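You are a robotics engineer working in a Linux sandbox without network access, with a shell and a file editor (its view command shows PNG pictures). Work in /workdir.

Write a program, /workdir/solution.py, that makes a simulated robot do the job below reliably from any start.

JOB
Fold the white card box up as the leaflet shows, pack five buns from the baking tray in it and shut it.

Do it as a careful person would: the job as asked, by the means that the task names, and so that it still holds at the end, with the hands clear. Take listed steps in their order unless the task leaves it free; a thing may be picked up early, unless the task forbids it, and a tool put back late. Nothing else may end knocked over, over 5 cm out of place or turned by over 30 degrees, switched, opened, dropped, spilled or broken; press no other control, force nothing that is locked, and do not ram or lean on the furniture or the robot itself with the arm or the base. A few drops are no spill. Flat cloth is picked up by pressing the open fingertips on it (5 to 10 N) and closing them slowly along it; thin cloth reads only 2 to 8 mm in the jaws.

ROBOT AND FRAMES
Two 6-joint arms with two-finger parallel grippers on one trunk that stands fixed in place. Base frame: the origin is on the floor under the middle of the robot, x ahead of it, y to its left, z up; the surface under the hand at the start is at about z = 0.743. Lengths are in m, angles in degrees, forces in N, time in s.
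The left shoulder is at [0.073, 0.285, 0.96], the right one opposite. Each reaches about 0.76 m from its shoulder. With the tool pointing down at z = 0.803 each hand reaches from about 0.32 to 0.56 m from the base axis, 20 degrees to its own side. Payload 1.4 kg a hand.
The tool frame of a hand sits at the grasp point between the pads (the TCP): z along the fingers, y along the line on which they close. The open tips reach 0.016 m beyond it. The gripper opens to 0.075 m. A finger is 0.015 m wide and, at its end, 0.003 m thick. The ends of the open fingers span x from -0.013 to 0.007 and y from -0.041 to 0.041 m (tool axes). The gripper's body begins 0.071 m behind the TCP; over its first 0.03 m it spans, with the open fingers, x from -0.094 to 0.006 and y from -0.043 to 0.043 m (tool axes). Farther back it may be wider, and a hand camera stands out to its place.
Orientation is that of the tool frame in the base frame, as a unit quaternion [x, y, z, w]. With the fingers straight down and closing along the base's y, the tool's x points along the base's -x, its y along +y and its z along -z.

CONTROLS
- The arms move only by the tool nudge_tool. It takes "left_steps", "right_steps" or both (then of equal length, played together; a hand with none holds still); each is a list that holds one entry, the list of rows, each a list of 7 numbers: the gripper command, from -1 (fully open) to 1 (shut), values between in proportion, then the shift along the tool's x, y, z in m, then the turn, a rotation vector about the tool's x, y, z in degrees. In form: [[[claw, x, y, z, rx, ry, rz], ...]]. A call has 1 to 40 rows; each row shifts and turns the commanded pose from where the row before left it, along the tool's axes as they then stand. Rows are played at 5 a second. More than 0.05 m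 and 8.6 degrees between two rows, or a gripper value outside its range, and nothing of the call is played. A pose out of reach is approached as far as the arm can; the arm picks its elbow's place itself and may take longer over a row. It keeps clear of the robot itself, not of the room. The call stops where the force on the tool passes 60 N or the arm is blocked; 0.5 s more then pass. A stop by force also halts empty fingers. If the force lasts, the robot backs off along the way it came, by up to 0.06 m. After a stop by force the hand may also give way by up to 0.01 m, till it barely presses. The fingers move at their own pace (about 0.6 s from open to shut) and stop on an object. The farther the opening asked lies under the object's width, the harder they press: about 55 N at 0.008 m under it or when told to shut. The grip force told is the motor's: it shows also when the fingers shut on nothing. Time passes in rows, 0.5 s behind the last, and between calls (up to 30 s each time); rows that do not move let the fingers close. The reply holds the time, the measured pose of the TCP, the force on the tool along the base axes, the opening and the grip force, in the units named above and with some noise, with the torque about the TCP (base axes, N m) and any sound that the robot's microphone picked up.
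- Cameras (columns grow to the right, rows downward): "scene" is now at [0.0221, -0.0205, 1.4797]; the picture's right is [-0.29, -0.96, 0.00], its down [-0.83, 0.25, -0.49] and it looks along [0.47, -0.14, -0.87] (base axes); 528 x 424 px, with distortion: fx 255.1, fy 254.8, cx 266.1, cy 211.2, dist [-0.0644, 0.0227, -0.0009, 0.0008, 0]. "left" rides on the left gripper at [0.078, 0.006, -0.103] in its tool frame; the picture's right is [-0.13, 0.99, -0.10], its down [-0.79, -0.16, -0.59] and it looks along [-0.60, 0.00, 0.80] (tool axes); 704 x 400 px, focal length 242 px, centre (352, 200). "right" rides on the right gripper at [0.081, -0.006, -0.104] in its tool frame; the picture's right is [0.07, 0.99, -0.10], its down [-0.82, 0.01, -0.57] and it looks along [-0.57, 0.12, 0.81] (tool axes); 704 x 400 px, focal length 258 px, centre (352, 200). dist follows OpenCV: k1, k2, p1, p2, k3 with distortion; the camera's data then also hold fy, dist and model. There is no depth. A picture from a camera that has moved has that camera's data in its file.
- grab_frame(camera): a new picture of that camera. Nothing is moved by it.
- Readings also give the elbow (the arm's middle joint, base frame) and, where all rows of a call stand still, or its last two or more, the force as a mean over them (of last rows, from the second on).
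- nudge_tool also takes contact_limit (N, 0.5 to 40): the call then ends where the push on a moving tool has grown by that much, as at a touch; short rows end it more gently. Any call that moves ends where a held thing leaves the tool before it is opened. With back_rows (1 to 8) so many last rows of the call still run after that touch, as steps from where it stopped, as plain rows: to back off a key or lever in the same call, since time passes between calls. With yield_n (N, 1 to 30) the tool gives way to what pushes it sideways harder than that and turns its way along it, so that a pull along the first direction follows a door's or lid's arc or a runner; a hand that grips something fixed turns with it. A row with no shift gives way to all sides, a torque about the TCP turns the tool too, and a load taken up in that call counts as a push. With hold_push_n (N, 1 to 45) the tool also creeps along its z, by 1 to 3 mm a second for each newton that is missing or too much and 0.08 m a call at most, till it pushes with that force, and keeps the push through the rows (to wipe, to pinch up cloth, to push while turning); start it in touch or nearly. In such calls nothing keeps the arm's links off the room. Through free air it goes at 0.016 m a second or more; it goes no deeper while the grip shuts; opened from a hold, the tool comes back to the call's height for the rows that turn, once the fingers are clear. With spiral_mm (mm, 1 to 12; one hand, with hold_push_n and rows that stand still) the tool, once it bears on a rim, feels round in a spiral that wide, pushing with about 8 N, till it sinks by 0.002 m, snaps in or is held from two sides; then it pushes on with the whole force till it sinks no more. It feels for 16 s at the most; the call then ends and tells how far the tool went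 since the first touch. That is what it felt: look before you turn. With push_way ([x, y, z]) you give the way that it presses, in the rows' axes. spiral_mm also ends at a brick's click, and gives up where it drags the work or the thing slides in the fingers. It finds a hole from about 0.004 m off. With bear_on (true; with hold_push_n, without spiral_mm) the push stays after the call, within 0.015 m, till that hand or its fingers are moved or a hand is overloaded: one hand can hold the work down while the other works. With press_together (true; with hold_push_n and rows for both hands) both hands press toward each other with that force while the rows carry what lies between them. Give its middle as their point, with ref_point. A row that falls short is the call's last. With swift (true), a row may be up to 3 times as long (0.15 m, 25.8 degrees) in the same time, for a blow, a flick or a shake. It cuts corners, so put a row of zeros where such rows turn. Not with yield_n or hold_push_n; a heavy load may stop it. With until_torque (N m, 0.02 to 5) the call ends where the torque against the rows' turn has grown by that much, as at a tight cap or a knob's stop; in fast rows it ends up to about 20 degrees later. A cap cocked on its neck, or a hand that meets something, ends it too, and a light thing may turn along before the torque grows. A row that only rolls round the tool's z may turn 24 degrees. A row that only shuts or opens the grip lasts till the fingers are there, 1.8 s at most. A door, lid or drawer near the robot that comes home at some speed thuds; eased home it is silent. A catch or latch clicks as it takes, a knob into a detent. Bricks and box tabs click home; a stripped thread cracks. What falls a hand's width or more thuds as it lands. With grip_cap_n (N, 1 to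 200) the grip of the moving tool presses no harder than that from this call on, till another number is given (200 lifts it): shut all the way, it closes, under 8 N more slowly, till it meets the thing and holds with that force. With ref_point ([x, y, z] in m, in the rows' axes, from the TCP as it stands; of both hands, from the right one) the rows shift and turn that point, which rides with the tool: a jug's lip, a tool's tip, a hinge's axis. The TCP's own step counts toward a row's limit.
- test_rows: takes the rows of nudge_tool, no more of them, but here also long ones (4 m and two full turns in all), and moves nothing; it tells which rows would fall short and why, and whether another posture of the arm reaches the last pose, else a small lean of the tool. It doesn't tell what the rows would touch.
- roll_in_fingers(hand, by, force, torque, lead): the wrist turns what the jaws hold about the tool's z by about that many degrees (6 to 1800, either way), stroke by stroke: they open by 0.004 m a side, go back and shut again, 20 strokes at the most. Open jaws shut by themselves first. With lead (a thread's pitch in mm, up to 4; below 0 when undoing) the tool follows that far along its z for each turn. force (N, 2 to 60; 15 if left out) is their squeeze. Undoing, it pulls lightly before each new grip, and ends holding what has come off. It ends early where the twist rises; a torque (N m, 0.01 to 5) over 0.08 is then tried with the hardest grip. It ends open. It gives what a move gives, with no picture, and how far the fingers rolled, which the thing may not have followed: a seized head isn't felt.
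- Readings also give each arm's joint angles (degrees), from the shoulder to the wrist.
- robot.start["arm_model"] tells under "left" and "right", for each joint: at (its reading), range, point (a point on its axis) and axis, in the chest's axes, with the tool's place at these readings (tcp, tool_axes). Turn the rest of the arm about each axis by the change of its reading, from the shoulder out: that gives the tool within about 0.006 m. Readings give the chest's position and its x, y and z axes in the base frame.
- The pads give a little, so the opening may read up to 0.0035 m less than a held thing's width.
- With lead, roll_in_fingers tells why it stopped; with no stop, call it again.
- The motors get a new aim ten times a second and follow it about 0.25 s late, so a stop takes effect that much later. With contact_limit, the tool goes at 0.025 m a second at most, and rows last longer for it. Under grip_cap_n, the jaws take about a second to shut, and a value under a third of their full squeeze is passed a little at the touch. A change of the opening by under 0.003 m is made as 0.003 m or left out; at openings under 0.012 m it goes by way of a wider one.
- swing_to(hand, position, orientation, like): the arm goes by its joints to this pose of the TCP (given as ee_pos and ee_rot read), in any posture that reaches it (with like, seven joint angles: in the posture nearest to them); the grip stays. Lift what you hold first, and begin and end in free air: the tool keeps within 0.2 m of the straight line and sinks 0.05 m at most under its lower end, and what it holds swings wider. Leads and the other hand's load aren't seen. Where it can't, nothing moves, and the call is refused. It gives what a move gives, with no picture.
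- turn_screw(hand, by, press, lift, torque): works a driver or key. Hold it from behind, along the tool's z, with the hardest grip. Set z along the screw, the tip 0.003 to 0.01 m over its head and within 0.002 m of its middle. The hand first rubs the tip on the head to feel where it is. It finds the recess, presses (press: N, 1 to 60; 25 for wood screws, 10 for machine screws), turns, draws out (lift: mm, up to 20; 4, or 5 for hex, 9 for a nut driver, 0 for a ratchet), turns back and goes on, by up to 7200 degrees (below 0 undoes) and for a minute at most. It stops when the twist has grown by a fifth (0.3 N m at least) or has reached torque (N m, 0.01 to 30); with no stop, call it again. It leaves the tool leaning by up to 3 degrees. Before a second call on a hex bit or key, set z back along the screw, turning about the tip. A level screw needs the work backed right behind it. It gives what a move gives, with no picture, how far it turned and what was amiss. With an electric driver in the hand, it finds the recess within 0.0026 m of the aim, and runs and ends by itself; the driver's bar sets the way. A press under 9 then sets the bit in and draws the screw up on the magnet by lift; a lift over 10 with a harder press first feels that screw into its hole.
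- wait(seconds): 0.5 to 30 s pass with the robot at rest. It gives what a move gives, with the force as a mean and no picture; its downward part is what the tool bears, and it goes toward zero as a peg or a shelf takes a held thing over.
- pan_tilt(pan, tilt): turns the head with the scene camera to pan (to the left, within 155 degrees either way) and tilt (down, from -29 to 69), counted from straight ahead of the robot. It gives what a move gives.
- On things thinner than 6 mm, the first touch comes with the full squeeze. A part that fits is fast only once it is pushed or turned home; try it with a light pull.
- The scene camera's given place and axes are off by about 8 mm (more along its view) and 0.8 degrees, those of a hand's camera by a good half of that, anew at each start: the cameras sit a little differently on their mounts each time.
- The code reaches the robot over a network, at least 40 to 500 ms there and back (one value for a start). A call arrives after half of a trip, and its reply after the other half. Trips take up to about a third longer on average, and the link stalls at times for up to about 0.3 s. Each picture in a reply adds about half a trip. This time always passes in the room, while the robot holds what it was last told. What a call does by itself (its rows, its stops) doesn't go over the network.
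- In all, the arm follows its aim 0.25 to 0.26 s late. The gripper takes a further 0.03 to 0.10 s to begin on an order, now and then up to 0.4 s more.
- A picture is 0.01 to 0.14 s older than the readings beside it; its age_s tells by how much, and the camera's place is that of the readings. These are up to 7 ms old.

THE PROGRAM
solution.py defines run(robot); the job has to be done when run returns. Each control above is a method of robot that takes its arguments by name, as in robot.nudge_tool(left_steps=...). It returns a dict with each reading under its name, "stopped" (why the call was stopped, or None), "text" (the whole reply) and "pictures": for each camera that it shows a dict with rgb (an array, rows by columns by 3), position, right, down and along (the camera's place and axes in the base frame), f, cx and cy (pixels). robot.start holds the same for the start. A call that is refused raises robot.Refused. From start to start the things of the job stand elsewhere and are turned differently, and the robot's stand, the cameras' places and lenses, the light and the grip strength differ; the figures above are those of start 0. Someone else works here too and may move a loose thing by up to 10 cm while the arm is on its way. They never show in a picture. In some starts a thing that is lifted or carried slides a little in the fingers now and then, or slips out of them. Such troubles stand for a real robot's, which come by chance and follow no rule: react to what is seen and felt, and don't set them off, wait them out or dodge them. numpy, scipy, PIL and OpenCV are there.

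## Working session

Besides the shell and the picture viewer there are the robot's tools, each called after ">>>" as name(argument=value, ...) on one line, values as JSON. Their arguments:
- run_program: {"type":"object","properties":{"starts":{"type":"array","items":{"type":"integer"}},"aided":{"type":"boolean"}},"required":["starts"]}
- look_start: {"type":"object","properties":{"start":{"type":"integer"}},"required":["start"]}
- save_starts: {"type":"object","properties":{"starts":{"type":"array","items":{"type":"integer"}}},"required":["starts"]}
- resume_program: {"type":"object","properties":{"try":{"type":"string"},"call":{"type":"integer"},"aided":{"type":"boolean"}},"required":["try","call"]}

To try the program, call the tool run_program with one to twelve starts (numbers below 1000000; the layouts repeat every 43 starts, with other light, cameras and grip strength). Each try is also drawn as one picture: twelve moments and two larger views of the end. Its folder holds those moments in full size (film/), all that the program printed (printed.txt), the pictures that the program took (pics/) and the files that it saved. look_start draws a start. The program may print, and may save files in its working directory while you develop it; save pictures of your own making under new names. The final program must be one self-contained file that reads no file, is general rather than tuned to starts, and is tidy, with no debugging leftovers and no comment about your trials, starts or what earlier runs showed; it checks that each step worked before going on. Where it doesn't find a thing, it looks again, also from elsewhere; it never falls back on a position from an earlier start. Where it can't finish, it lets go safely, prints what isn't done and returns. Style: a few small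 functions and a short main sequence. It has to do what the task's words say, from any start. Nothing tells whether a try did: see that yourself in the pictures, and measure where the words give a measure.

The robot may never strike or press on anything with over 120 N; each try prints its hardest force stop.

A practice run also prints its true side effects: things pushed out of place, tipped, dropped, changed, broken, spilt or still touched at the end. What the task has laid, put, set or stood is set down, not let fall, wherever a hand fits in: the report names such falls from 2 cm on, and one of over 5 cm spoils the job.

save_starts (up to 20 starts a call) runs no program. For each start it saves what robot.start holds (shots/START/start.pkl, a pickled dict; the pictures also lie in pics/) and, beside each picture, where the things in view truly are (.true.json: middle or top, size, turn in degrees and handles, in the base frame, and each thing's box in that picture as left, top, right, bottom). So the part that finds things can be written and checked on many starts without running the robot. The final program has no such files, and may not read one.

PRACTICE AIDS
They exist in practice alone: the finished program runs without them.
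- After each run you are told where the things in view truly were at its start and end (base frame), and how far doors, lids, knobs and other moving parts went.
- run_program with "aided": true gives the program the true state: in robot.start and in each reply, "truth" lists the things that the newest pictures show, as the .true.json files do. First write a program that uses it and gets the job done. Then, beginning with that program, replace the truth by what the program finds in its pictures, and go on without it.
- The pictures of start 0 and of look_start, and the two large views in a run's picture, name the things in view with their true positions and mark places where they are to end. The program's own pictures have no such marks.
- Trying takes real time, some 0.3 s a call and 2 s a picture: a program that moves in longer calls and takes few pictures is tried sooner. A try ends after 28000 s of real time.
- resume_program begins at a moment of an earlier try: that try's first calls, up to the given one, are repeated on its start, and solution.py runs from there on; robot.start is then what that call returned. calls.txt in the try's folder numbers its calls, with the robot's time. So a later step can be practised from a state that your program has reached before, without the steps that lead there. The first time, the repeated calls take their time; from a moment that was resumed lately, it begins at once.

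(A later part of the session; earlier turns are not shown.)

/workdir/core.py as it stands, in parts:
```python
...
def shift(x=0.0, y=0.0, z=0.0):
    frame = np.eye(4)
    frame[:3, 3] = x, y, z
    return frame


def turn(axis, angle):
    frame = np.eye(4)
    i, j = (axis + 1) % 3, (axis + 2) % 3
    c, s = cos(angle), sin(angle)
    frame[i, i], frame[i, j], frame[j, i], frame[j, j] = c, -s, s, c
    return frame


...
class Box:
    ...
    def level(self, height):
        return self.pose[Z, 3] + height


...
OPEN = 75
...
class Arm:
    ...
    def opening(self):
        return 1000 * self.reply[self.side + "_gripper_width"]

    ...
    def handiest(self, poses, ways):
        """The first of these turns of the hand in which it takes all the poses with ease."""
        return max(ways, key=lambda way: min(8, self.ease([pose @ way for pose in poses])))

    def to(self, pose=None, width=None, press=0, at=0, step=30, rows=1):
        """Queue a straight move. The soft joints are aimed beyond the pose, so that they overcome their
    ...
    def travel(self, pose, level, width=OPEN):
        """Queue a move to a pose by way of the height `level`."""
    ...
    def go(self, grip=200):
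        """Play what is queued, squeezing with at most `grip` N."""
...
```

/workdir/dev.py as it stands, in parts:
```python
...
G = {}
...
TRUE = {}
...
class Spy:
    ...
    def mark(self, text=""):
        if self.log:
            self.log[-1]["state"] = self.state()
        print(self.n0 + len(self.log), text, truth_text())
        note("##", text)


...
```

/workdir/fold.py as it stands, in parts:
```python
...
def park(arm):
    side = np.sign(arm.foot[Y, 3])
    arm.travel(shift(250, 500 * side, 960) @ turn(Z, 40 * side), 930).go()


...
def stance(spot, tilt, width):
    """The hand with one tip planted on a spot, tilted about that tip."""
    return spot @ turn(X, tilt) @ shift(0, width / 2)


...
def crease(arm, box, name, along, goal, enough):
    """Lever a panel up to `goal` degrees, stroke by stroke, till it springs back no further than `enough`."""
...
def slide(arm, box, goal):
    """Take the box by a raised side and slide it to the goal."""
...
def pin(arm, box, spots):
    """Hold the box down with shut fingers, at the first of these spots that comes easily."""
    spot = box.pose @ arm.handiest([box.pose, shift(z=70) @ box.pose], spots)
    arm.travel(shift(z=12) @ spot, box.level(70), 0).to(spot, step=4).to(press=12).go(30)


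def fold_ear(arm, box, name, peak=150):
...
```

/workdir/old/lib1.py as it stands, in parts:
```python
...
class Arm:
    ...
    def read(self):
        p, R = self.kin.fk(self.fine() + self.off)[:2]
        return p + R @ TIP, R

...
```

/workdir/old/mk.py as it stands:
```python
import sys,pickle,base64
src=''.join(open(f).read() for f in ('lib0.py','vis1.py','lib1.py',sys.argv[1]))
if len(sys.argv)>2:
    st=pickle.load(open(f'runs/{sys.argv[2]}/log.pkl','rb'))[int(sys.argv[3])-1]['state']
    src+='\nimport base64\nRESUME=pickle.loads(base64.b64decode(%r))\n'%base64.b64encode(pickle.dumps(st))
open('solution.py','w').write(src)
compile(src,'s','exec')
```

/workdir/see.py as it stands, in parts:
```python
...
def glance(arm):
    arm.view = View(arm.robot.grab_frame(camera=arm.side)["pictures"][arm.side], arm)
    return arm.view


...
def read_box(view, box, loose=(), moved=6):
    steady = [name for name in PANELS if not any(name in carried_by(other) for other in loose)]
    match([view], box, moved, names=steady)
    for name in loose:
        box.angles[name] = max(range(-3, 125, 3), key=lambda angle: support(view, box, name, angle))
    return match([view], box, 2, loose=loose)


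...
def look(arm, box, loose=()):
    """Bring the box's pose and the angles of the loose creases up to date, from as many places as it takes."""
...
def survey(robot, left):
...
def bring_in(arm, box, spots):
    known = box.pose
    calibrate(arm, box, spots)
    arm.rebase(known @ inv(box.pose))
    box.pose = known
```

```bash
cd /workdir && cat fold.py dev.py e13.py mk.py show.py ov.py off.py
```

```text
# ---------------------------------------------------------------- folding

def park(arm):
    side = np.sign(arm.foot[Y, 3])
    arm.travel(shift(250, 500 * side, 960) @ turn(Z, 40 * side), 930).go()


def leans(*angles, rolls=(0, 180)):
    """Turns of the hand about its closing line, either way round, that keep the camera high."""
    ways = [turn(Y, angle) @ turn(Z, roll) for angle in angles for roll in rolls]
    return [way for way in ways if way[Z, X] < sin(26)]


def stance(spot, tilt, width):
    """The hand with one tip planted on a spot, tilted about that tip."""
    return spot @ turn(X, tilt) @ shift(0, width / 2)


def lever(arm, box, name, along, way, goal, reach, start, most=32):
    """One stroke: plant a tip inside the crease, catch the panel's edge with the other finger and tilt."""
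    inside = min(69 - reach * cos(start), reach - 5)
    spot = box.crease(name) @ shift(along, -inside, 1.5)
    shut = 2 + inside * sin(goal) / sin(goal - most)

    def move(tilt, width, claw, rows=1):
        press = min(24, 3500 / (30 + 240 * abs(sin(tilt))))
        arm.to(stance(spot, tilt, width) @ way, claw, press, -way[Y, Y] * width * (0.375 if tilt < 0 else 0.5), rows=rows)

    low, grip, claw = (-3, 10, 40) if start < 8 else (0, 7, 40 if start < 30 else shut)
    arm.to(stance(spot, low, OPEN) @ shift(z=8) @ way).to(stance(spot, low, OPEN) @ way, step=4)
    move(low, OPEN, OPEN)
    move(low, 69, claw, rows=2)
    arm.go(grip)
    for tilt in np.linspace(0, most, 6):
        slant = math.degrees(math.asin(min(1, sin(start) + 0.9 * inside * sin(tilt) / reach)))
        width = max(shut, inside * cos(tilt) + reach * cos(slant))
        move(tilt, width, claw)
    if claw == shut:
        move(most, width, claw, rows=3)
        arm.go(grip)
        width = arm.opening()
        if width < inside * cos(most) + reach / 3:
            width = shut
            move(most, width, claw, rows=3)
            move(most, width, claw, rows=20)
            arm.go(grip)
    else:
        arm.go(grip)
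    for part in (0.25, 0.5, 0.75, 1):
        opened = width + (OPEN - width) * min(1, 1.5 * part)
        move(most * (1 - 0.8 * part), opened, opened)
    arm.to().to(shift(z=15) @ arm.aim).to().go()
    return width == shut


def crease(arm, box, name, along, goal, enough):
    """Lever a panel up to `goal` degrees, stroke by stroke, till it springs back no further than `enough`."""
    spot = box.crease(name) @ shift(along, -25, 1.5)
    way = arm.handiest([stance(spot, -3, OPEN), stance(spot, 0, OPEN) @ shift(z=80), stance(spot, 32, OPEN), stance(spot, 32, 20)], leans(0, 10, -10, 20, -20))
    arm.travel(stance(spot, 0, OPEN) @ shift(z=50) @ way, box.level(80))
    for _ in range(8):
        lever(arm, box, name, along, way, goal, depth(name), box.angles[name])
        look(arm, box, [name])
        if box.angles[name] > enough:
            return
    raise Failed(f"the {name} would not fold")


def slide(arm, box, goal):
    """Take the box by a raised side and slide it to the goal."""
    holds = [inv(box.pose) @ box.panel(name) @ shift(along, 32) @ turn(X, -90) @ turn(X, (90 - box.angles[name]) / 2) @ way
             for way in leans(0, 15, -15) for along in (0, 45, -45) for name in ("left side", "right side") if box.angles[name] > 55]
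    hold = arm.handiest([box.pose, goal, shift(z=50) @ box.pose, shift(z=50) @ goal], holds)
    arm.travel(box.pose @ hold, box.level(80), 30).to(width=0, rows=4).go(30)
    start, way = box.pose, twist(inv(box.pose) @ goal)
    for part in np.linspace(0, 1, 5):
        arm.to(start @ untwist(way * part) @ shift(z=1) @ hold, step=15)
    arm.to().to(width=30, rows=3).to(arm.aim @ shift(z=45)).to(width=OPEN, rows=2).go(30)
    box.pose = goal
    look(arm, box)


def pin(arm, box, spots):
    """Hold the box down with shut fingers, at the first of these spots that comes easily."""
    spot = box.pose @ arm.handiest([box.pose, shift(z=70) @ box.pose], spots)
    arm.travel(shift(z=12) @ spot, box.level(70), 0).to(spot, step=4).to(press=12).go(30)


def fold_ear(arm, box, name, peak=150):
    up = np.sign(PANELS[name][2][1][0] + PANELS[name][2][2][0])
    spots = [carry(box.crease(name) @ turn(X, angle), [up * 36, 36, -8]) for angle in np.linspace(box.angles[name] - 20, peak, 12)]
    heading = twist(box.pose)[5]
    poses = [shift(*spot) @ turn(Z, heading - 90) for spot in spots]
    way = turn(Y, -22) @ shift(-3)
    arm.travel(poses[0] @ way, box.level(75), 0)
    for pose in poses:
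        arm.to(pose @ way)
    arm.to(rows=22).go(30)
    arm.to(poses[-3] @ way).to(shift(z=30) @ arm.aim).go(30)


import pickle, base64, traceback
np.set_printoptions(precision=1, suppress=True, linewidth=170)
RESUME = None
G = {}
SHORT = {"left side": "Ls", "right side": "Rs", "left front ear": "LF", "right front ear": "RF", "left back ear": "LB", "right back ear": "RB", "front wall": "fw", "wall top": "wt", "inner wall": "iw", "back wall": "bw", "lid": "lid", "left lid wing": "Lw", "right lid wing": "Rw", "lid flap": "fl"}
LONG = {v: k for k, v in SHORT.items()}
TRUE = {}


def note(*a):
    with open("notes.txt", "a") as f:
        print(*a, file=f)


def take_truth(r):
    for t in r.get("truth", []):
        if t["name"].startswith("white card box"):
            TRUE[t["name"][15:]] = t
    TRUE["now"] = {t["name"][15:] for t in r.get("truth", [])}


def true_box():
    c = np.array(TRUE[""]["centre"]) * 1000
    a = TRUE[""]["yaw"]
    piv = {"front wall": -90, "back wall": 90, "left side": 180, "right side": 0}
    ds = [np.angle(complex(*(np.array(TRUE[k]["pivot"]) * 1000 - c)[:2]) * np.exp(-1j * np.radians(a + v))) for k, v in piv.items() if k in TRUE["now"]]
    box = Box(shift(*c) @ turn(Z, a + np.degrees(np.mean(ds + [0]))))
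    for k in SHORT:
        if k in TRUE:
            box.angles[k] = TRUE[k]["now"]
    return box


def truth_text():
    if "" not in TRUE:
        return ""
    t = TRUE[""]
    out = f"box {' '.join(str(round(v * 1000)) for v in t['centre'])} {t['yaw']:.0f}" + (f" tilt {t['tilt']}" if t["tilt"] else "")
    return out + "".join(f" {s}{'' if k in TRUE['now'] else '?'}{TRUE[k]['now']:.0f}" for k, s in SHORT.items() if k in TRUE and abs(TRUE[k]["now"]) > 1.5)


class Spy:
    def __init__(self, robot):
        self.real, self.start, self.Refused, self.log = robot, dict(robot.start), robot.Refused, []
        self.n0 = 0
        if RESUME:
            self.start = dict(RESUME["start"], **robot.start)
            TRUE.update(RESUME["true"])
            self.n0 = RESUME["n"]
        self.last = self.start
        take_truth(robot.start)

    def state(self):
        out = {k: {n: v for n, v in o.__dict__.items() if n not in ("robot", "queue", "reply", "view")} for k, o in G.items()}
        return pickle.dumps(dict(out, n=self.n0 + len(self.log), true=TRUE, start={k: v for k, v in dict(self.start, **self.last).items() if k not in ("pictures", "truth")}))

    def __getattr__(self, name):
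        def call(**kw):
            r = getattr(self.real, name)(**kw)
            take_truth(r) if "truth" in r else 0
            self.log.append(dict(r, call=name))
            words = [self.n0 + len(self.log), name[:4]]
            if "left_ee_pos" in r:
                self.last = r
            else:
                self.log[-1] = dict(self.last, **self.log[-1])
            for side in ("left", "right"):
                if side + "_steps" in kw and name == "nudge_tool" and side in G:
                    a = G[side]
                    a.reply = r
                    B = G["box"].pose
                    p, g = inv(B) @ a.pose(), inv(B) @ a.aim
                    words[1:] = [f"{r['t']:.0f}s", side[0], np.round(p[:3, 3]).astype(int), "err", np.round(np.r_[(p - g)[:3, 3], twist(p @ inv(g))[3:]]).astype(int), f"w {a.opening():.1f}/{a.width:.0f}"]
            extra = [l for l in r.get("text", "").split("\n") if not l.startswith(("t:", "left_", "right_", "chest", "head", "left joints", "right joints"))]
            if name != "grab_frame":
                note(*words, "|", truth_text(), *extra)
            self.log[-1]["state"] = self.state()
            return r
        return call

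    def mark(self, text=""):
        if self.log:
            self.log[-1]["state"] = self.state()
        print(self.n0 + len(self.log), text, truth_text())
        note("##", text)


def run(robot):
    spy = Spy(robot)
    G["left"], G["right"] = Arm(spy, "left"), Arm(spy, "right")
    G["box"] = Box(np.eye(4))
    if RESUME:
        for k in G:
            G[k].__dict__.update(RESUME[k])
        for k in ("left", "right"):
            glance(G[k])
    try:
        main(spy, G["left"], G["right"])
    except Exception:
        print(traceback.format_exc()[-900:])
    finally:
        pickle.dump(spy.log, open("log.pkl", "wb"))


def watched(f):
    def g(arm, box, *a, **k):
        r = f(arm, box, *a, **k)
        if "" in TRUE:
            t = true_box()
            e = twist(inv(t.pose) @ box.pose)
            note("   ", f.__name__, f"{r:.2f}", "pose err", e[[0, 1, 2, 5]], *[f"{SHORT[n]} {box.angles[n]:.0f}/{t.angles[n]:.0f}" for n in SHORT if abs(box.angles[n] - t.angles[n]) > 2.5], "off", arm.offsets - (arm.usual if f.__name__ == "look" else 0))
        else:
            note("   ", f.__name__, f"{r:.2f}", twist(box.pose)[[0, 1, 2, 5]], *[f"{SHORT[n]}{box.angles[n]:.0f}" for n in SHORT if abs(box.angles[n]) > 2.5])
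        arm.robot.log[-1]["state"] = arm.robot.state()
        return r
    return g


look, calibrate = watched(look), watched(calibrate)


def main(robot, L, R):
    park(L), park(R)
    robot.pan_tilt(pan=12, tilt=58)
    box, share = find_blank(View(robot.grab_frame(camera="scene")["pictures"]["scene"]))
    G["box"] = box
    note("blank", share, twist(inv(true_box().pose) @ box.pose))
    calibrate(L, box, [box.pose @ shift(0, 70, 90) @ turn(Z, -90), box.pose @ shift(-70, 120, 130) @ turn(Y, 15), box.pose @ shift(40, 20, 120) @ turn(Y, -20) @ turn(Z, 70)], 8)
    crease(L, box, "left side", 30, 142, 74)
    slide(L, box, shift(410, 230, box.level(0)))
    crease(L, box, "right side", -30, 142, 74)
    robot.mark("sides")
    L.travel(box.pose @ shift(0, 150, 130) @ turn(Z, -90), 0).go()
    calibrate(R, box, [box.pose @ shift(0, -170, 80) @ turn(Z, 80) @ turn(Y, -15), box.pose @ shift(-110, -120, 130) @ turn(X, 15) @ turn(Z, 20)], 0)
    for x, names in ((60, ("left front ear", "left back ear")), (-60, ("right back ear", "right front ear"))):
        pin(R, box, [shift(x, -180, 1.5) @ turn(Z, 75) @ turn(Y, -22) @ shift(5)])
        for name in names:
            look(L, box)
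            fold_ear(L, box, name)
            L.to(width=OPEN, rows=3).go()
            look(L, box, [name])
            robot.mark(name)
import sys,pickle,base64
files=[a for a in sys.argv[1:] if a.endswith('.py')];rest=[a for a in sys.argv[1:] if not a.endswith('.py')]
src=''.join(open(f).read() for f in ['core.py','see.py']+files[:-1]+['dev.py',files[-1]])
if 'true_calibrate' in open(files[-1]).read(): src+='\nOLD={}\nexec(%r,OLD)\n'%(open('lib0.py').read()+open('vis1.py').read())
if rest:
    log=pickle.load(open(f'runs/{rest[0]}/log.pkl','rb'))
    st=[l['state'] for l in log if pickle.loads(l['state'])['n']==int(rest[1])][0]
    src+='\nRESUME=pickle.loads(base64.b64decode(%r))\n'%base64.b64encode(st)
open('solution.py','w').write(src)
compile(src,'s','exec')
import sys,pickle,numpy as np
r=sys.argv[1];a,b=int(sys.argv[2]),int(sys.argv[3])
log=pickle.load(open(f'runs/{r}/log.pkl','rb'))
N={pickle.loads(l['state'])['n']:l for l in log}
on=False
for line in open(f'runs/{r}/notes.txt'):
    w=line.split()
    if w and w[0].isdigit():
        n=int(w[0]);on=a<=n<=b
        if on:
            s={'l':'left','r':'right'}.get(w[2]) if len(w)>2 else None
            print(line.rstrip()[:230],*(['F',np.round(N[n][s+'_force']).astype(int),N[n][s+'_grasp_force']] if s else []))
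    elif on: print(line.rstrip()[:200])
exec(open('off.py').read())
ims=[]
for a in sys.argv[1:]:
    if '_' in a: F={f[0]['n']:f for f in frames(a)};continue
    st,cam,arm,p=F[int(a)];box=restore(st,arm)
    v=View(p,arm)
    if not arm and box.pose[2,3]==0: box=find_blank(v)[0]
    ims.append(draw(v,box,1) if arm else draw(v,box,2)[250:650,150:854])
tile(ims)
import pickle,sys,time,types
exec(open('core.py').read()+open('see.py').read()+open('dev.py').read())
def frames(run):
    log=pickle.load(open(f'runs/{run}/log.pkl','rb'))
    for l in log:
        if l['call']=='grab_frame':
            st=pickle.loads(l['state'])
            TRUE.clear();TRUE.update(st['true'])
            cam=list(l['pictures'])[0]
            arm=None
            if cam!='scene':
                arm=Arm(types.SimpleNamespace(start=st['start']),cam)
                arm.state=st[cam]
            yield st,cam,arm,l['pictures'][cam]
def draw(view,box,scale=2):
    im=cv2.resize(view.rgb[...,::-1],None,fx=scale,fy=scale,interpolation=cv2.INTER_CUBIC)
    view.card=view.cardness(box)
    px,ac,sight,like=view.profiles(box,np.linspace(-2,2,9))
    for p,a,s,l in zip(px,ac,sight,like.max(1)):
        if s: cv2.circle(im,tuple(np.int32(np.round(((p+.5)*scale-.5)*16))),20,(0,200,0) if l>.08 else (0,0,255),-1,cv2.LINE_AA,4)
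    return im
def restore(st,arm):
    box=Box(np.eye(4));box.__dict__.update(st['box']);box.angles=dict(box.angles)
    if arm: arm.__dict__.update(arm.state)
    return box
def tile(ims,cols=2):
    h,w=max(i.shape[0] for i in ims),max(i.shape[1] for i in ims)
    ims=[np.pad(i,((0,h-i.shape[0]),(0,w-i.shape[1]),(0,0))) for i in ims];ims+=[ims[0]*0]*(-len(ims)%cols)
    cv2.imwrite('v/a.png',np.vstack([np.hstack(ims[i:i+cols]) for i in range(0,len(ims),cols)]))
```

View /workdir/start0/pics/000_scene.png

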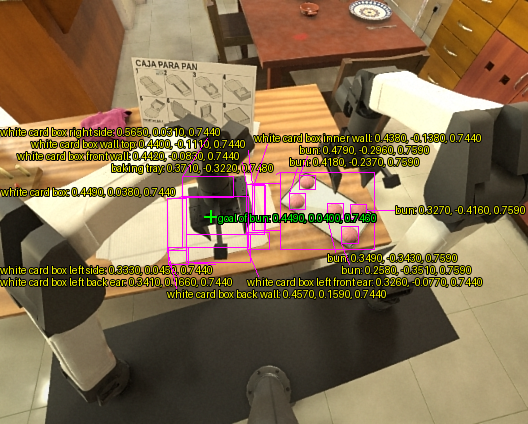

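```bash
cd /workdir && grep -E "look|calibrate" runs/023_start8/notes.txt | head -8; grep -E "look|calibrate" runs/023_start3/notes.txt | head -8; cat e14.py; ls v pics runs; python3 -c "
import json;d=json.load(open('shots/7/pics/'+sorted(__import__('os').listdir('shots/7/pics'))[-1]))
print(json.dumps(d)[:6000])"
```

```text
    calibrate 0.93 pose err [ 23.9 -11.9   0.4  -0.8] off [ 0.  -0.3 -0.4 -5.5 -2.5  0.2]
    look 0.97 pose err [ 0.1  0.9  9.  -0.7] off [ 0.   0.  -0.  -0.1 -0.1 -0. ]
    calibrate 0.93 pose err [11.7  0.8 -2.1 -0. ] off [ 0.  -0.1  0.1 -2.8 -0.1 -1. ]
    look 0.96 pose err [-0.2 -0.3  3.2 -0. ] off [-0.   0.  -0.  -0.1 -0.2 -0. ]


def bite(L, box, name, along, press=24, grip=10, low=-3, at=0.375, lean=0, keep=0, inside=19.5):
    spot = box.crease(name) @ shift(along, -inside, 1.5)
    way = L.handiest([stance(spot, 0, OPEN)], [turn(Z, r) @ turn(Y, lean) for r in (0, 180)]) @ shift(-np.sign(lean) * 5)
    def move(tilt, width, claw, at, rows=1):
        L.to(stance(spot, tilt, width) @ way, claw, press, -way[Y, Y] * width * at, rows=rows)
    L.travel(stance(spot, low, OPEN) @ shift(z=8) @ way, box.level(20)).to(stance(spot, low, OPEN) @ way, step=4)
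    move(low, OPEN, OPEN, at)
    move(low, 69, 50, at, 2)
    L.go(grip)
    w0, f = L.opening(), L.reply["left_grasp_force"]
    for k, tilt in enumerate((0, 3, 6, 9)):
        move(tilt, 69, 50, 0.5)
    L.go(grip)
    print(dict(press=press, grip=grip, low=low, at=at, lean=lean), f"w {w0:.1f} f {f} {L.opening():.1f} peak {TRUE[name]['now']:.0f}")
    move(0, 75, 75, 0.5, 2)
    L.to().to(shift(z=15) @ L.aim).to().go()
    read_box(glance(L), box)


def main(robot, L, R):
    park(L), park(R)
    box = survey(robot, L)
    look(L, box)
    robot.mark()
    for kw in [{}, dict(grip=6), dict(grip=15), dict(at=0), dict(at=0, low=-2.5, grip=15, press=28), dict(lean=-20), dict(lean=20), dict(low=-5), dict(press=14, grip=7), dict(press=14, grip=12), dict(grip=25)]:
        try:
            bite(L, box, "left side", 30, **kw)
        except Failed as e:
            print(kw, e)
pics:

runs:
004_start0
005_start0
006_start0
007_start0
008_start0
008_start43
008_start9
009_start0
009_start13
009_start23
010_start0
010_start23
011_start23
011_start26
012_start13
012_start15
013_start13
013_start15
013_start23
014_start3
014_start7
015_start15
015_start39
016_start3
016_start7
017_start15
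017_start7
018_start3
018_start7
019_start1
019_start7
020_start1
020_start3
020_start7
020_start8
021_start1
021_start23
021_start3
021_start7
021_start8
022_start7
022_start8
023_start3
023_start8

v:
a.png
b.png
f1.png
f10.png
f11.png
f12.png
f13.png
f14.png
f15.png
f16.png
f2.png
f3.png
f4.png
f5.png
f6.png
f7.png
f8.png
f9.png
m0.png
m1.png
{"time_s": 0.0, "things": [{"name": "white card box", "centre": [0.414, 0.245, 0.733], "size": [0.183, 0.193, 0.003], "yaw": -1.0, "tilt": 0, "foot_top_z": [0.731, 0.734], "box": [123, 225, 188, 283]}, {"name": "bun", "centre": [0.472, -0.262, 0.748], "size": [0.052, 0.055, 0.026], "yaw": 77.0, "tilt": 0, "foot_top_z": [0.735, 0.761], "box": [302, 214, 314, 229]}, {"name": "white card box inside", "top": [0.414, 0.246, 0.734], "size": [0.156, 0.156], "yaw": -1.0}, {"name": "bun", "centre": [0.467, -0.172, 0.748], "size": [0.052, 0.055, 0.026], "yaw": -101.0, "tilt": 0, "foot_top_z": [0.735, 0.761], "box": [272, 218, 288, 233]}, {"name": "bun", "centre": [0.406, -0.224, 0.748], "size": [0.052, 0.055, 0.026], "yaw": 42.0, "tilt": 0, "foot_top_z": [0.735, 0.761], "box": [290, 231, 307, 248]}, {"name": "bun", "centre": [0.528, -0.089, 0.748], "size": [0.052, 0.055, 0.026], "yaw": -33.0, "tilt": 0, "foot_top_z": [0.735, 0.761], "box": [246, 206, 262, 219]}, {"name": "bun", "centre": [0.431, -0.041, 0.748], "size": [0.052, 0.055, 0.026], "yaw": 81.0, "tilt": 0, "foot_top_z": [0.735, 0.761], "box": [234, 229, 252, 246]}, {"name": "white card box front wall", "centre": [0.412, 0.123, 0.733], "moves": "turns", "axis": [-1.0, 0.01, 0.0], "pivot": [0.413, 0.148, 0.733], "now": -0.0, "shut_open": [90.0, 0.0], "box": [185, 225, 203, 277]}, {"name": "white card box left front ear", "centre": [0.296, 0.124, 0.733], "handles": [[0.306, 0.101, 0.733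]], "moves": "turns", "axis": [-1.0, 0.01, 0.0], "pivot": [0.296, 0.153, 0.733], "now": -0.0, "shut_open": [90.0, 0.0], "box": [184, 275, 205, 292]}, {"name": "white card box wall top", "centre": [0.412, 0.096, 0.733], "moves": "turns", "axis": [-1.0, 0.01, 0.0], "pivot": [0.412, 0.099, 0.733], "now": -0.0, "shut_open": [90.0, 0.0], "box": [201, 225, 204, 275]}, {"name": "baking tray", "centre": [0.461, -0.153, 0.736], "size": [0.171, 0.273, 0.01], "yaw": -12.0, "tilt": 0, "foot_top_z": [0.731, 0.741], "box": [232, 205, 316, 254]}, {"name": "white card box inner wall", "centre": [0.412, 0.068, 0.733], "handles": [[0.411, 0.052, 0.733]], "moves": "turns", "axis": [-1.0, 0.01, 0.0], "pivot": [0.412, 0.092, 0.733], "now": 0.0, "shut_open": [90.0, 0.0], "box": [203, 225, 220, 274]}, {"name": "white card box left side", "centre": [0.297, 0.246, 0.733], "moves": "turns", "axis": [0.01, 1.0, 0.0], "pivot": [0.322, 0.246, 0.733], "now": 0.0, "shut_open": [90.0, 0.0], "box": [122, 275, 185, 299]}, {"name": "white card box right front ear", "centre": [0.528, 0.121, 0.733], "handles": [[0.524, 0.098, 0.733]], "moves": "turns", "axis": [-1.0, 0.01, 0.0], "pivot": [0.529, 0.15, 0.733], "now": -0.0, "shut_open": [90.0, 0.0], "box": [187, 214, 204, 226]}, {"name": "white card box right side", "centre": [0.53, 0.243, 0.733], "moves": "turns", "axis": [-0.01, -1.0, 0.0], "pivot": [0.505, 0.244, 0.733], "now": 0.0, "shut_open": [90.0, 0.0], "box": [133, 215, 187, 230]}, {"name": "white card box back wall", "centre": [0.415, 0.366, 0.733], "moves": "turns", "axis": [1.0, -0.01, 0.0], "pivot": [0.415, 0.341, 0.733], "now": -0.0, "shut_open": [90.0, 0.0], "box": [107, 230, 133, 283]}]}
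```

```bash
cd /workdir && python3 - <<'E'
s=open('fold.py').read()
s=s.replace("low, grip, claw = (-3, 10, 40) if start < 8","low, grip, claw = (-3, 15, 40) if start < 8")
s=s.replace("press = min(24, 3500","press = min(26, 3500")
open('fold.py','w').write(s)
E
cat > e13.py <<'E'


def main(robot, L, R):
    park(L), park(R)
    box = survey(robot, L)
    crease(L, box, "left side", 30, 142, 72)
    slide(L, box, shift(410, 230, box.level(0)))
    crease(L, box, "right side", -30, 142, 72)
    robot.mark("sides")
    L.travel(box.pose @ shift(0, 150, 130) @ turn(Z, -90), 0).go()
    bring_in(R, box, [shift(0, -170, 80) @ turn(Z, 80) @ turn(Y, -15), shift(-110, -120, 130) @ turn(X, 15) @ turn(Z, 20)])
    robot.mark("right in")
    for x, names in ((60, ("left front ear", "left back ear")), (-60, ("right back ear", "right front ear"))):
        pin(R, box, [shift(x, -180, 1.5) @ turn(Z, 75) @ turn(Y, -22) @ shift(5)])
        for name in names:
            look(L, box)
            fold_ear(L, box, name)
            L.to(width=OPEN, rows=3).go()
            look(L, box, [name])
            robot.mark(name)
E
python3 mk.py fold.py e13.py
```

```text
(no output)
```

>>> run_program(starts=[7,8], aided=true)

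```text
start 7: the program ran to its end; ended at 212 s after 87 calls; force stops 0; side effects: none; picture: runs/024_start7/film.png
truly, at the start (base frame, m): white card box middle [0.414, 0.245, 0.733], turned -1.0 degrees; bun middle [0.472, -0.262, 0.748], turned 77.0 degrees; white card box inside top [0.414, 0.246, 0.734], turned -1.0 degrees; bun middle [0.467, -0.172, 0.748], turned -101.0 degrees; bun middle [0.406, -0.224, 0.748], turned 42.0 degrees; bun middle [0.528, -0.089, 0.748], turned -33.0 degrees; bun middle [0.431, -0.041, 0.748], turned 81.0 degrees; white card box front wall middle [0.412, 0.123, 0.733], turned to -0.0 degrees (shut 90.0, open 0.0); white card box left front ear middle [0.296, 0.124, 0.733], turned to -0.0 degrees (shut 90.0, open 0.0); white card box wall top middle [0.412, 0.096, 0.733], turned to -0.0 degrees (shut 90.0, open 0.0); baking tray middle [0.461, -0.153, 0.736], turned -12.0 degrees; white card box inner wall middle [0.412, 0.068, 0.733], turned to 0.0 degrees (shut 90.0, open 0.0); white card box left side middle [0.297, 0.246, 0.733], turned to 0.0 degrees (shut 90.0, open 0.0); white card box right front ear middle [0.528, 0.121, 0.733], turned to -0.0 degrees (shut 90.0, open 0.0); white card box right side middle [0.53, 0.243, 0.733], turned to 0.0 degrees (shut 90.0, open 0.0); white card box back wall middle [0.415, 0.366, 0.733], turned to -0.0 degrees (shut 90.0, open 0.0)
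truly, at the end (base frame, m): white card box middle [0.429, 0.224, 0.733], turned 3.0 degrees; bun middle [0.472, -0.262, 0.748], turned 77.0 degrees; white card box inside top [0.429, 0.226, 0.734], turned 3.0 degrees; bun middle [0.467, -0.172, 0.748], turned -101.0 degrees; bun middle [0.406, -0.224, 0.748], turned 42.0 degrees; bun middle [0.528, -0.089, 0.748], turned -33.0 degrees; bun middle [0.431, -0.041, 0.748], turned 81.0 degrees; white card box right side middle [0.545, 0.231, 0.737], turned to 11.0 degrees (shut 90.0, open 0.0); white card box right back ear middle [0.538, 0.351, 0.737], turned to 0.1 degrees (shut 90.0, open 0.0); white card box back wall middle [0.422, 0.345, 0.733], turned to 0.0 degrees (shut 90.0, open 0.0); white card box right front ear middle [0.552, 0.108, 0.737], turned to 0.1 degrees (shut 90.0, open 0.0); white card box front wall middle [0.436, 0.103, 0.733], turned to 0.3 degrees (shut 90.0, open 0.0); white card box left side middle [0.331, 0.219, 0.756], turned to 73.0 degrees (shut 90.0, open 0.0); white card box left back ear middle [0.324, 0.339, 0.756], turned to 0.0 degrees (shut 90.0, open 0.0); card box leaflet middle [0.749, 0.202, 0.864], turned -89.0 degrees; white card box wall top middle [0.438, 0.075, 0.733], turned to -0.0 degrees (shut 90.0, open 0.0)
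truly, parts that move: white card box front wall turns from 90 (shut) to 0 (open) degrees: -0 at the start, -0 to 0.3 on the way, 0.3 at the end; white card box left front ear turns from 90 (shut) to 0 (open) degrees: -0 at the start, -0 to -0 on the way, 0 at the end; white card box wall top turns from 90 (shut) to 0 (open) degrees: -0 at the start, -0 to -0 on the way, -0 at the end; white card box inner wall turns from 90 (shut) to 0 (open) degrees: 0 at the start, 0 to 0 on the way, -0 at the end; white card box left side turns from 90 (shut) to 0 (open) degrees: 0 at the start, 0 to 125.3 on the way, 73 at the end; white card box right front ear turns from 90 (shut) to 0 (open) degrees: -0 at the start, -0 to 0.1 on the way, 0.1 at the end; white card box right side turns from 90 (shut) to 0 (open) degrees: 0 at the start, 0 to 56.9 on the way, 11 at the end; white card box back wall turns from 90 (shut) to 0 (open) degrees: -0 at the start, -0.2 to 0.1 on the way, 0 at the end
Traceback (most recent call last):
  File "solution.py", line 752, in run
    main(spy, G["left"], G["right"])
    ~~~~^^^^^^^^^^^^^^^^^^^^^^^^^^^^
  File "solution.py", line 781, in main
    crease(L, box, "right side", -30, 142, 72)
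    ~~~~~~^^^^^^^^^^^^^^^^^^^^^^^^^^^^^^^^^^^^
  File "solution.py", line 619, in crease
    raise Failed(f"the {name} would not fold")
<run_path>.Failed: the right side would not fold

start 8: the program ran to its end; ended at 129 s after 50 calls; force stops 0; side effects: none; picture: runs/024_start8/film.png
truly, at the start (base frame, m): white card box middle [0.441, 0.195, 0.743], turned 11.0 degrees; bun middle [0.519, -0.124, 0.759], turned -74.0 degrees; white card box inside top [0.44, 0.196, 0.744], turned 11.0 degrees; bun middle [0.367, -0.158, 0.759], turned 98.0 degrees; bun middle [0.461, -0.17, 0.759], turned 111.0 degrees; bun middle [0.408, -0.231, 0.759], turned -46.0 degrees; bun middle [0.565, -0.178, 0.759], turned 106.0 degrees; white card box left front ear middle [0.35, 0.052, 0.743], turned to -0.0 degrees (shut 90.0, open 0.0); white card box left side middle [0.327, 0.173, 0.743], turned to 0.0 degrees (shut 90.0, open 0.0); white card box front wall middle [0.463, 0.075, 0.743], turned to -0.0 degrees (shut 90.0, open 0.0); white card box wall top middle [0.469, 0.048, 0.743], turned to -0.0 degrees (shut 90.0, open 0.0); white card box inner wall middle [0.474, 0.021, 0.743], turned to 0.0 degrees (shut 90.0, open 0.0); white card box left back ear middle [0.304, 0.291, 0.743], turned to 0.0 degrees (shut 90.0, open 0.0); white card box back wall middle [0.418, 0.314, 0.743], turned to -0.0 degrees (shut 90.0, open 0.0); baking tray middle [0.467, -0.178, 0.746], turned 107.0 degrees; white card box right front ear middle [0.578, 0.096, 0.743], turned to -0.0 degrees (shut 90.0, open 0.0)
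truly, at the end (base frame, m): white card box middle [0.428, 0.181, 0.743], turned 11.0 degrees; bun middle [0.519, -0.124, 0.759], turned -74.0 degrees; white card box inside top [0.427, 0.183, 0.744], turned 11.0 degrees; bun middle [0.367, -0.158, 0.759], turned 98.0 degrees; bun middle [0.461, -0.17, 0.759], turned 111.0 degrees; bun middle [0.408, -0.231, 0.759], turned -46.0 degrees; bun middle [0.565, -0.178, 0.759], turned 106.0 degrees; white card box back wall middle [0.404, 0.3, 0.743], turned to -0.0 degrees (shut 90.0, open 0.0); white card box lid middle [0.381, 0.414, 0.743], turned to -0.0 degrees (shut 90.0, open 0.0); white card box left back ear middle [0.29, 0.277, 0.743], turned to 0.0 degrees (shut 90.0, open 0.0); white card box left lid wing middle [0.276, 0.396, 0.743], turned to 0.0 degrees (shut 90.0, open 0.0); white card box right back ear middle [0.518, 0.322, 0.743], turned to 0.0 degrees (shut 90.0, open 0.0); white card box right lid wing middle [0.485, 0.438, 0.743], turned to 0.0 degrees (shut 90.0, open 0.0); white card box left side middle [0.314, 0.158, 0.743], turned to 0.1 degrees (shut 90.0, open 0.0); white card box lid flap middle [0.359, 0.523, 0.743], turned to 0.0 degrees (shut 90.0, open 0.0); white card box right side middle [0.542, 0.204, 0.743], turned to 0.0 degrees (shut 90.0, open 0.0)
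truly, parts that move: white card box left front ear turns from 90 (shut) to 0 (open) degrees: -0 at the start, -0 to -0 on the way, 0 at the end; white card box left side turns from 90 (shut) to 0 (open) degrees: 0 at the start, 0 to 0.3 on the way, 0.1 at the end; white card box front wall turns from 90 (shut) to 0 (open) degrees: -0 at the start, -0 to -0 on the way, 0 at the end; white card box wall top turns from 90 (shut) to 0 (open) degrees: -0 at the start, -0 to -0 on the way, -0 at the end; white card box inner wall turns from 90 (shut) to 0 (open) degrees: 0 at the start, 0 to 0 on the way, 0 at the end; white card box left back ear turns from 90 (shut) to 0 (open) degrees: 0 at the start, 0 to 0 on the way, 0 at the end; white card box back wall turns from 90 (shut) to 0 (open) degrees: -0 at the start, -0 to -0 on the way, -0 at the end; white card box right front ear turns from 90 (shut) to 0 (open) degrees: -0 at the start, -0 to -0 on the way, -0 at the end
Traceback (most recent call last):
  File "solution.py", line 752, in run
    main(spy, G["left"], G["right"])
    ~~~~^^^^^^^^^^^^^^^^^^^^^^^^^^^^
  File "solution.py", line 779, in main
    crease(L, box, "left side", 30, 142, 72)
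    ~~~~~~^^^^^^^^^^^^^^^^^^^^^^^^^^^^^^^^^^
  File "solution.py", line 619, in crease
    raise Failed(f"the {name} would not fold")
<run_path>.Failed: the left side would not fold
```

```bash
cd /workdir && python3 show.py 024_start7 10 87 | cut -c1-170
```

```text
11 31s l [-115   31   -3] err [-8  1 -3  0  2  0] w 67.2/40 | box 413 245 733 -1 F [-2  0 24] 9.1
12 33s l [-101   31   17] err [-1  1 -2  0  0  0] w 60.5/40 | box 413 245 733 -1 Ls48 F [-3  1 23] 9.2
13 36s l [-107   31   21] err [2 1 1 0 0 0] w 74.7/75 | box 414 245 733 -1 Ls19 F [ 2 -1 -2] 0.0
14 38s l [-50 100  95] err [ 0 -1  0  0  0  0] w 74.7/75 | box 414 245 733 -1 Ls19 F [-2 -1  0] 0.1
    look 0.95 pose err [-0.   3.3  0.5  0.3] Ls 15/19 off [ 0.  0.  0. -0. -0.  0.]
16 42s l [-113   30   -3] err [-8  0 -4  0  2  0] w 66.7/40 | box 414 245 733 -1 Ls19 F [-1  2 25] 10.8
17 44s l [-96  31  15] err [ 0  1 -3  0  0  0] w 56.4/40 | box 415 245 733 -1 Ls64 F [ 0  2 21] 7.4
18 46s l [-106   31   21] err [1 1 1 0 0 0] w 74.7/75 | box 415 245 733 -1 Ls29 F [0 1 0] 0.0
19 48s l [-167   30   95] err [0 0 0 0 0 0] w 74.7/75 | box 415 245 733 -1 Ls29 F [2 0 0] 0.1
    look 0.92 pose err [-2.5  3.1  0.5  0.5] off [-0.  0.  0.  0. -0.  0.]
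21 52s l [-108   31   -2] err [-8  1 -3  0  1  0] w 65.5/40 | box 414 245 733 -1 Ls29 F [-1  1 24] 5.8
22 54s l [-90  33  14] err [-1  3 -2  0  1  0] w 51.3/40 | box 416 246 733 -1 Ls76 F [-3  0 24] 5.9
23 57s l [-101   32   21] err [2 2 0 0 0 0] w 75.0/75 | box 416 246 733 -1 Ls36 F [ 3  0 -3] 0.0
24 59s l [-162   30   94] err [ 1  0 -1  0  0  0] w 75.0/75 | box 416 246 733 -1 Ls36 F [1 0 0] 0.1
    look 0.93 pose err [-2.3  2.3  0.5  0.5] off [-0.  0.  0.  0. -0. -0.]
26 63s l [-105   31   -2] err [-8  1 -3  0  2  0] w 65.8/21 | box 415 246 733 -1 Ls37 F [ 0 -1 24] 12.9
27 65s l [-88  33  14] err [-4  3 -1  1  1  0] w 48.3/21 | box 416 246 733 -1 Ls85 F [ 1  1 20] 5.9
28 68s l [-100   32   21] err [0 2 0 0 0 0] w 75.0/75 | box 416 246 733 -1 Ls41 F [ 0  0 -1] 0.2
29 70s l [-161   31   94] err [-1  2 -1  0  0  0] w 75.0/75 | box 416 246 733 -1 Ls41 F [ 0  0 -1] 0.0
    look 0.92 pose err [-2.4  1.4  0.5  0.3] off [-0.  0.  0.  0. -0. -0.]
31 74s l [-102   33   -3] err [-8  3 -4  0  2  0] w 65.5/23 | box 415 246 733 -1 Ls42 F [-1  0 26] 11.5
32 76s l [-76  34   8] err [ 1  4 -4  1 -1  0] w 29.9/23 | box 416 246 733 -1 Ls113 F [-3  1 22] 0.1
33 81s l [-72  34   6] err [-3  4 -1  0  0  0] w 23.0/23 | box 416 246 733 -1 Ls122 F [-1  0 22] 0.1
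34 84s l [-97  31  21] err [0 1 1 0 0 0] w 74.7/75 | box 416 246 733 -1 Ls70 F [ 3  0 -2] 0.2
35 86s l [ -95 -110   94] err [ 0  0 -1  0  0  0] w 74.7/75 | box 416 246 733 -1 Ls70 F [-2  0  0] 0.0
    look 0.85 pose err [-4.1  2.   0.5  0. ] off [-0.   0.1  0.1 -0.   0.3  0. ]
37 91s l [-85  32  -2] err [-4  2 -4  0  1  0] w 51.5/31 | box 414 246 733 -1 Ls74 F [ 1  1 24] 0.2
38 94s l [-65  33   8] err [-2  3 -4  0  0  0] w 31.5/31 | box 414 246 733 -1 Ls125 F [-1  0 20] 0.0
39 99s l [-65  32   8] err [-5  2 -2  0  1  0] w 31.5/31 | box 414 246 733 -1 Ls125 F [-2  0 22] 0.1
40 101s l [-85  32  21] err [-1  2  0  0  0  0] w 75.0/75 | box 415 246 733 -1 Ls74 F [ 1  0 -1] 0.0
41 104s l [ -84 -110   94] err [-1  0 -1  0  0  0] w 75.0/75 | box 415 246 733 -1 Ls74 F [-2  0  0] 0.0
    look 0.85 pose err [-4.1  2.9  0.5  0.1] off [-0.   0.1  0.1 -0.   0.3  0. ]
43 109s l [-95   2  31] err [ 5  2  1  0 -1  0] w 2.3/0 | box 414 247 734 0 Ls81 F [2 0 0] 27.1
44 113s l [-108  -19   77] err [-1  1  0  0  0  0] w 75.0/75 | box 406 230 733 1 Ls74 F [0 1 0] 0.0
45 116s l [-48 142  94] err [-1  2 -1  0  0  0] w 75.0/75 | box 406 230 733 1 Ls74 F [0 0 0] 0.0
    look 0.83 pose err [-0.7  2.7  0.5  0.2] off [ 0.   0.   0.   0.1  0.1 -0. ]
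47 125s l [94 44 83] err [-12  14  83   0  -4   8] w 75.0/40 | box 406 230 733 1 Ls74 F [-2  0  0] 0.1
48 128s l [107  29  -2] err [ 1 -1 -2 -1 -1  0] w 65.5/40 | box 407 229 733 1 Ls74 F [-4  0 25] 14.9
49 131s l [94 29 12] err [-6 -1 -6 -1  1  0] w 53.6/40 | box 403 229 733 0 Ls73 Rs18 F [ 2 -1 15] 0.0
50 133s l [107  32  18] err [-2  2 -3  0  1  0] w 75.0/75 | box 403 229 733 0 Ls73 Rs18 F [ 1  0 -1] 0.0
51 136s l [-11  33  94] err [ 0  2 -1  0  0  0] w 75.0/75 | box 403 229 733 0 Ls73 Rs18 F [2 0 1] 0.0
    look 0.76 pose err [-1.4  1.8  0.5  0.4] off [-0.   0.   0.   0.1  0.1  0. ]
53 140s l [103  30  -1] err [-1  0 -2 -1  0  0] w 64.4/40 | box 409 228 733 1 Ls73 F [ 1 -2 25] 6.0
54 142s l [83 29  8] err [-13  -1  -9  -1   2   0] w 41.2/40 | box 409 228 733 1 Ls73 Rs9 F [ 1 -1 21] 0.0
55 144s l [104  32  18] err [-3  2 -3  0  0  0] w 75.0/75 | box 409 228 733 1 Ls73 Rs9 F [ 0 -1 -1] 0.0
56 147s l [-14  32  95] err [-1  1  0  0  0  0] w 75.0/75 | box 409 228 733 1 Ls73 Rs9 F [3 0 0] 0.1
    look 0.78 pose err [-2.6  2.9  0.5  0.1] Rs 6/9 off [-0.   0.1  0.1  0.   0.1  0. ]
58 152s l [108  28  -3] err [ 2 -2 -2 -1 -1  0] w 65.3/40 | box 410 228 733 1 Ls73 Rs9 F [-3  1 25] 14.6
59 153s l [95 29 13] err [-4 -1 -6 -1  1  0] w 56.8/40 | box 409 228 733 1 Ls73 Rs55 F [ 5 -1 16] 6.4
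60 156s l [107  31  20] err [-2  1 -1  0  0  0] w 75.0/75 | box 406 228 733 1 Ls73 Rs24 F [-2  0  0] 0.1
61 159s l [-12  34  94] err [-1  2 -1  0  0  0] w 75.0/75 | box 406 228 733 1 Ls73 Rs24 F [ 2  0 -1] 0.0
    look 0.77 pose err [-1.6  2.2  0.5  0.4] off [-0.   0.   0.   0.1  0.2  0. ]
63 163s l [100  28  -1] err [-2 -2 -2 -1  0  0] w 66.9/40 | box 413 227 733 2 Ls73 F [-2 -1 25] 3.3
64 165s l [80 27  8] err [-13  -3  -9  -1   3   0] w 39.6/40 | box 414 227 733 2 Ls73 Rs11 F [-2 -1 21] 0.1
65 167s l [102  30  20] err [-3  0  0  0  0  0] w 75.0/75 | box 414 227 733 2 Ls73 Rs11 F [-1  0 -2] 0.0
66 169s l [104  31  97] err [-1  1  2  0  0  0] w 75.0/75 | box 414 227 733 2 Ls73 Rs11 F [-1 -1  0] 0.0
    look 0.79 pose err [-3.6  1.2  0.5  0.4] off [-0.   0.1  0.1  0.1  0.1  0. ]
68 172s l [105  28  -1] err [ 0 -2 -2 -1  0  0] w 70.2/40 | box 414 227 733 2 Ls73 Rs11 F [ 0 -1 24] 5.5
69 174s l [91 28 13] err [-7 -2 -5 -1  1  0] w 61.4/40 | box 414 227 733 2 Ls73 Rs57 F [-1  1 22] 7.7
70 177s l [105  32  17] err [-3  2 -3  0  0  0] w 75.0/75 | box 414 227 733 2 Ls73 Rs25 F [ 1  0 -1] 0.1
71 180s l [-13  35  95] err [-1  1  0  0  0  0] w 75.0/75 | box 414 227 733 2 Ls73 Rs25 F [ 1  1 -1] 0.1
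    look 0.77 pose err [-2.1  1.   0.5  0.3] off [-0.   0.   0.   0.1  0.1  0. ]
73 184s l [101  30   0] err [ 0  0 -2 -1  0  0] w 65.8/40 | box 421 226 733 2 Ls73 F [ 0 -1 24] 6.8
74 186s l [79 28  8] err [-12  -2  -8  -1   2   0] w 40.3/40 | box 422 226 733 2 Ls73 Rs11 F [ 0  0 21] 0.0
75 188s l [101  32  18] err [-3  2 -2  0  0  0] w 74.5/75 | box 422 226 733 2 Ls73 Rs11 F [ 0  0 -1] 0.0
76 190s l [102  32  95] err [-2  2  0  0  0  0] w 74.5/75 | box 422 226 733 2 Ls73 Rs11 F [0 0 0] 0.0
    look 0.78 pose err [-3.9  1.9  0.5  0.6] off [-0.   0.1  0.1  0.1  0.1  0. ]
78 194s l [106  29  -1] err [ 0 -1 -2 -1  0  0] w 68.8/40 | box 422 226 733 2 Ls73 Rs12 F [ 0  0 25] 5.7
79 196s l [92 30 13] err [-6  0 -5 -1  1  0] w 59.6/40 | box 420 226 733 2 Ls73 Rs55 F [ 2  0 20] 6.3
80 198s l [107  31  21] err [-2  1  0  0  0  0] w 75.0/75 | box 420 226 733 2 Ls73 Rs23 F [-6  1  0] 0.1
81 201s l [-14  38  94] err [-2  2 -1  0  0  0] w 75.0/75 | box 420 226 733 2 Ls73 Rs23 F [1 0 0] 0.0
    look 0.77 pose err [-2.1  2.1  0.5  0.5] off [-0.   0.   0.   0.1  0.2  0. ]
83 205s l [100  28  -1] err [-2 -2 -2 -1  0  0] w 67.4/40 | box 429 224 733 3 Ls73 F [-5  1 25] 5.2
84 207s l [79 30  8] err [-14   0  -9  -1   2   0] w 38.4/40 | box 429 224 733 3 Ls73 Rs11 F [-2 -2 21] 0.0
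85 210s l [103  32  19] err [-2  2 -2  1  0  0] w 75.0/75 | box 429 224 733 3 Ls73 Rs11 F [ 0  0 -1] 0.1
86 212s l [104  32  96] err [-1  2  1  0  0  0] w 75.0/75 | box 429 224 733 3 Ls73 Rs11 F [1 0 0] 0.1
    look 0.77 pose err [-3.1  1.5  0.5  0.7] off [-0.   0.1  0.1  0.1  0.1  0. ]
```

```bash
cd /workdir && python3 show.py 024_start8 8 30 | cut -c1-170
```

```text
9 25s l [-70 119 131] err [ 0 -1  1  0  0  0] w 75.0/75 | box 441 195 743 11 F [-1  0 -1] 0.0
    calibrate 0.92 pose err [ 23.8 -11.8   0.1  -0.8] off [ 0.  -0.3 -0.4 -5.6 -2.5  0.3]
11 33s l [-118   38   -5] err [-12   8  -5   2   3   1] w 65.1/40 | box 437 194 743 11 F [-4 -1 29] 11.8
12 35s l [-97  35  11] err [ 2  5 -8  2  0  0] w 41.2/40 | box 436 193 743 11 F [-1  0 21] 0.0
13 38s l [-110   29   22] err [ 0 -1  1  0  0  0] w 75.0/75 | box 438 192 743 11 F [ 2  0 -2] 0.1
14 41s l [-26 158  95] err [-1  1  0  0  0  0] w 75.0/75 | box 438 192 743 11 F [ 0 -1  0] 0.0
    look 0.91 pose err [ 4.   2.1  8.8 -0.5] off [ 0.  -0.  -0.1 -0.2 -0.2 -0. ]
16 45s l [-119   36   -4] err [-13   6  -4   2   3   0] w 67.2/40 | box 435 191 743 11 F [-4  3 30] 13.2
17 48s l [-94  33  11] err [ 5  3 -8  1 -1  0] w 39.3/40 | box 435 191 743 11 F [ 3  1 21] 0.0
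18 50s l [-109   29   21] err [ 0 -1  0  0  0  0] w 75.0/75 | box 437 190 743 11 F [-2 -1  1] 0.1
19 54s l [-25 158  95] err [0 1 0 0 0 0] w 75.0/75 | box 437 190 743 11 F [-1 -1  0] 0.0
    look 0.91 pose err [ 4.3  2.3  8.8 -0.4] off [ 0.  -0.  -0.  -0.2 -0.2 -0. ]
21 58s l [-118   36   -4] err [-12   6  -4   2   3   0] w 67.0/40 | box 435 190 743 11 F [-3  0 30] 13.7
22 60s l [-96  33  11] err [ 4  3 -7  1 -1  0] w 40.3/40 | box 433 190 743 11 F [ 2  1 21] 0.1
23 63s l [-108   26   22] err [ 1 -4  1  0  0  0] w 74.8/75 | box 434 189 743 11 F [ 0  1 -1] 0.1
24 66s l [-25 156  96] err [0 0 1 0 0 0] w 74.8/75 | box 434 189 743 11 F [-1 -1 -2] 0.1
    look 0.92 pose err [ 5.1  2.9  8.8 -0.4] off [ 0.  -0.  -0.1 -0.3 -0.2 -0. ]
26 71s l [-119   36   -5] err [-12   6  -4   1   2   0] w 67.4/40 | box 432 189 743 11 F [-2  0 29] 12.8
27 73s l [-97  32  13] err [ 2  2 -6  1 -1  0] w 46.4/40 | box 432 189 743 11 F [ 2  0 20] 0.1
28 75s l [-110   29   20] err [ 0 -1 -1  0  0  0] w 74.5/75 | box 433 188 743 11 F [0 0 0] 0.1
29 78s l [-26 157  96] err [-1  0  1  0  0  0] w 74.5/75 | box 433 188 743 11 F [-1  0  0] 0.1
    look 0.91 pose err [ 4.2  2.8  8.8 -0.5] off [ 0.  -0.  -0.1 -0.2 -0.2 -0. ]
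```

```bash
cd /workdir && cat > e15.py <<'E'


def bite(L, box, name, along, press=24, grip=10, tilts=(-3, -2, -1, 0, 1, 2, 4, 7), at=0.375, inside=19.5):
    spot = box.crease(name) @ shift(along, -inside, 1.5)
    way = L.handiest([stance(spot, 0, OPEN)], [turn(Z, r) for r in (0, 180)])
    low = tilts[0]
    def move(tilt, width, claw, at, rows=1):
        L.to(stance(spot, tilt, width) @ way, claw, press, -way[Y, Y] * width * at, rows=rows)
    L.travel(stance(spot, low, OPEN) @ shift(z=8) @ way, box.level(20)).to().go()
    glance(L)
    L.to(stance(spot, low, OPEN) @ way, step=4)
    move(low, OPEN, OPEN, at)
    L.go(grip)
    glance(L)
    out = []
    for tilt in tilts:
        move(tilt, 69, 50, at)
        L.go(grip)
        glance(L)
        out.append(f"{tilt}: {L.opening():.1f} {L.reply['left_grasp_force']:.0f}N {TRUE[name]['now']:.1f}")
    print(press, grip, " | ".join(out))
    move(0, 75, 75, 0.5, 2)
    L.to().to(shift(z=15) @ L.aim).to().go()
    read_box(glance(L), box)


def main(robot, L, R):
    box = G["box"]
    for kw in [dict(grip=10), dict(grip=15), dict(grip=6)]:
        try:
            bite(L, box, "left side", 30, **kw)
        except Failed as e:
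            print(kw, e)
E
python3 mk.py fold.py e15.py 024_start8 10; sed -n 8,12p runs/024_start8/calls.txt | cut -c1-150
```

```text
8 20.9 s grab_frame
9 25.4 s nudge_tool
10 25.6 s grab_frame
11 32.9 s nudge_tool
12 35.0 s nudge_tool
```

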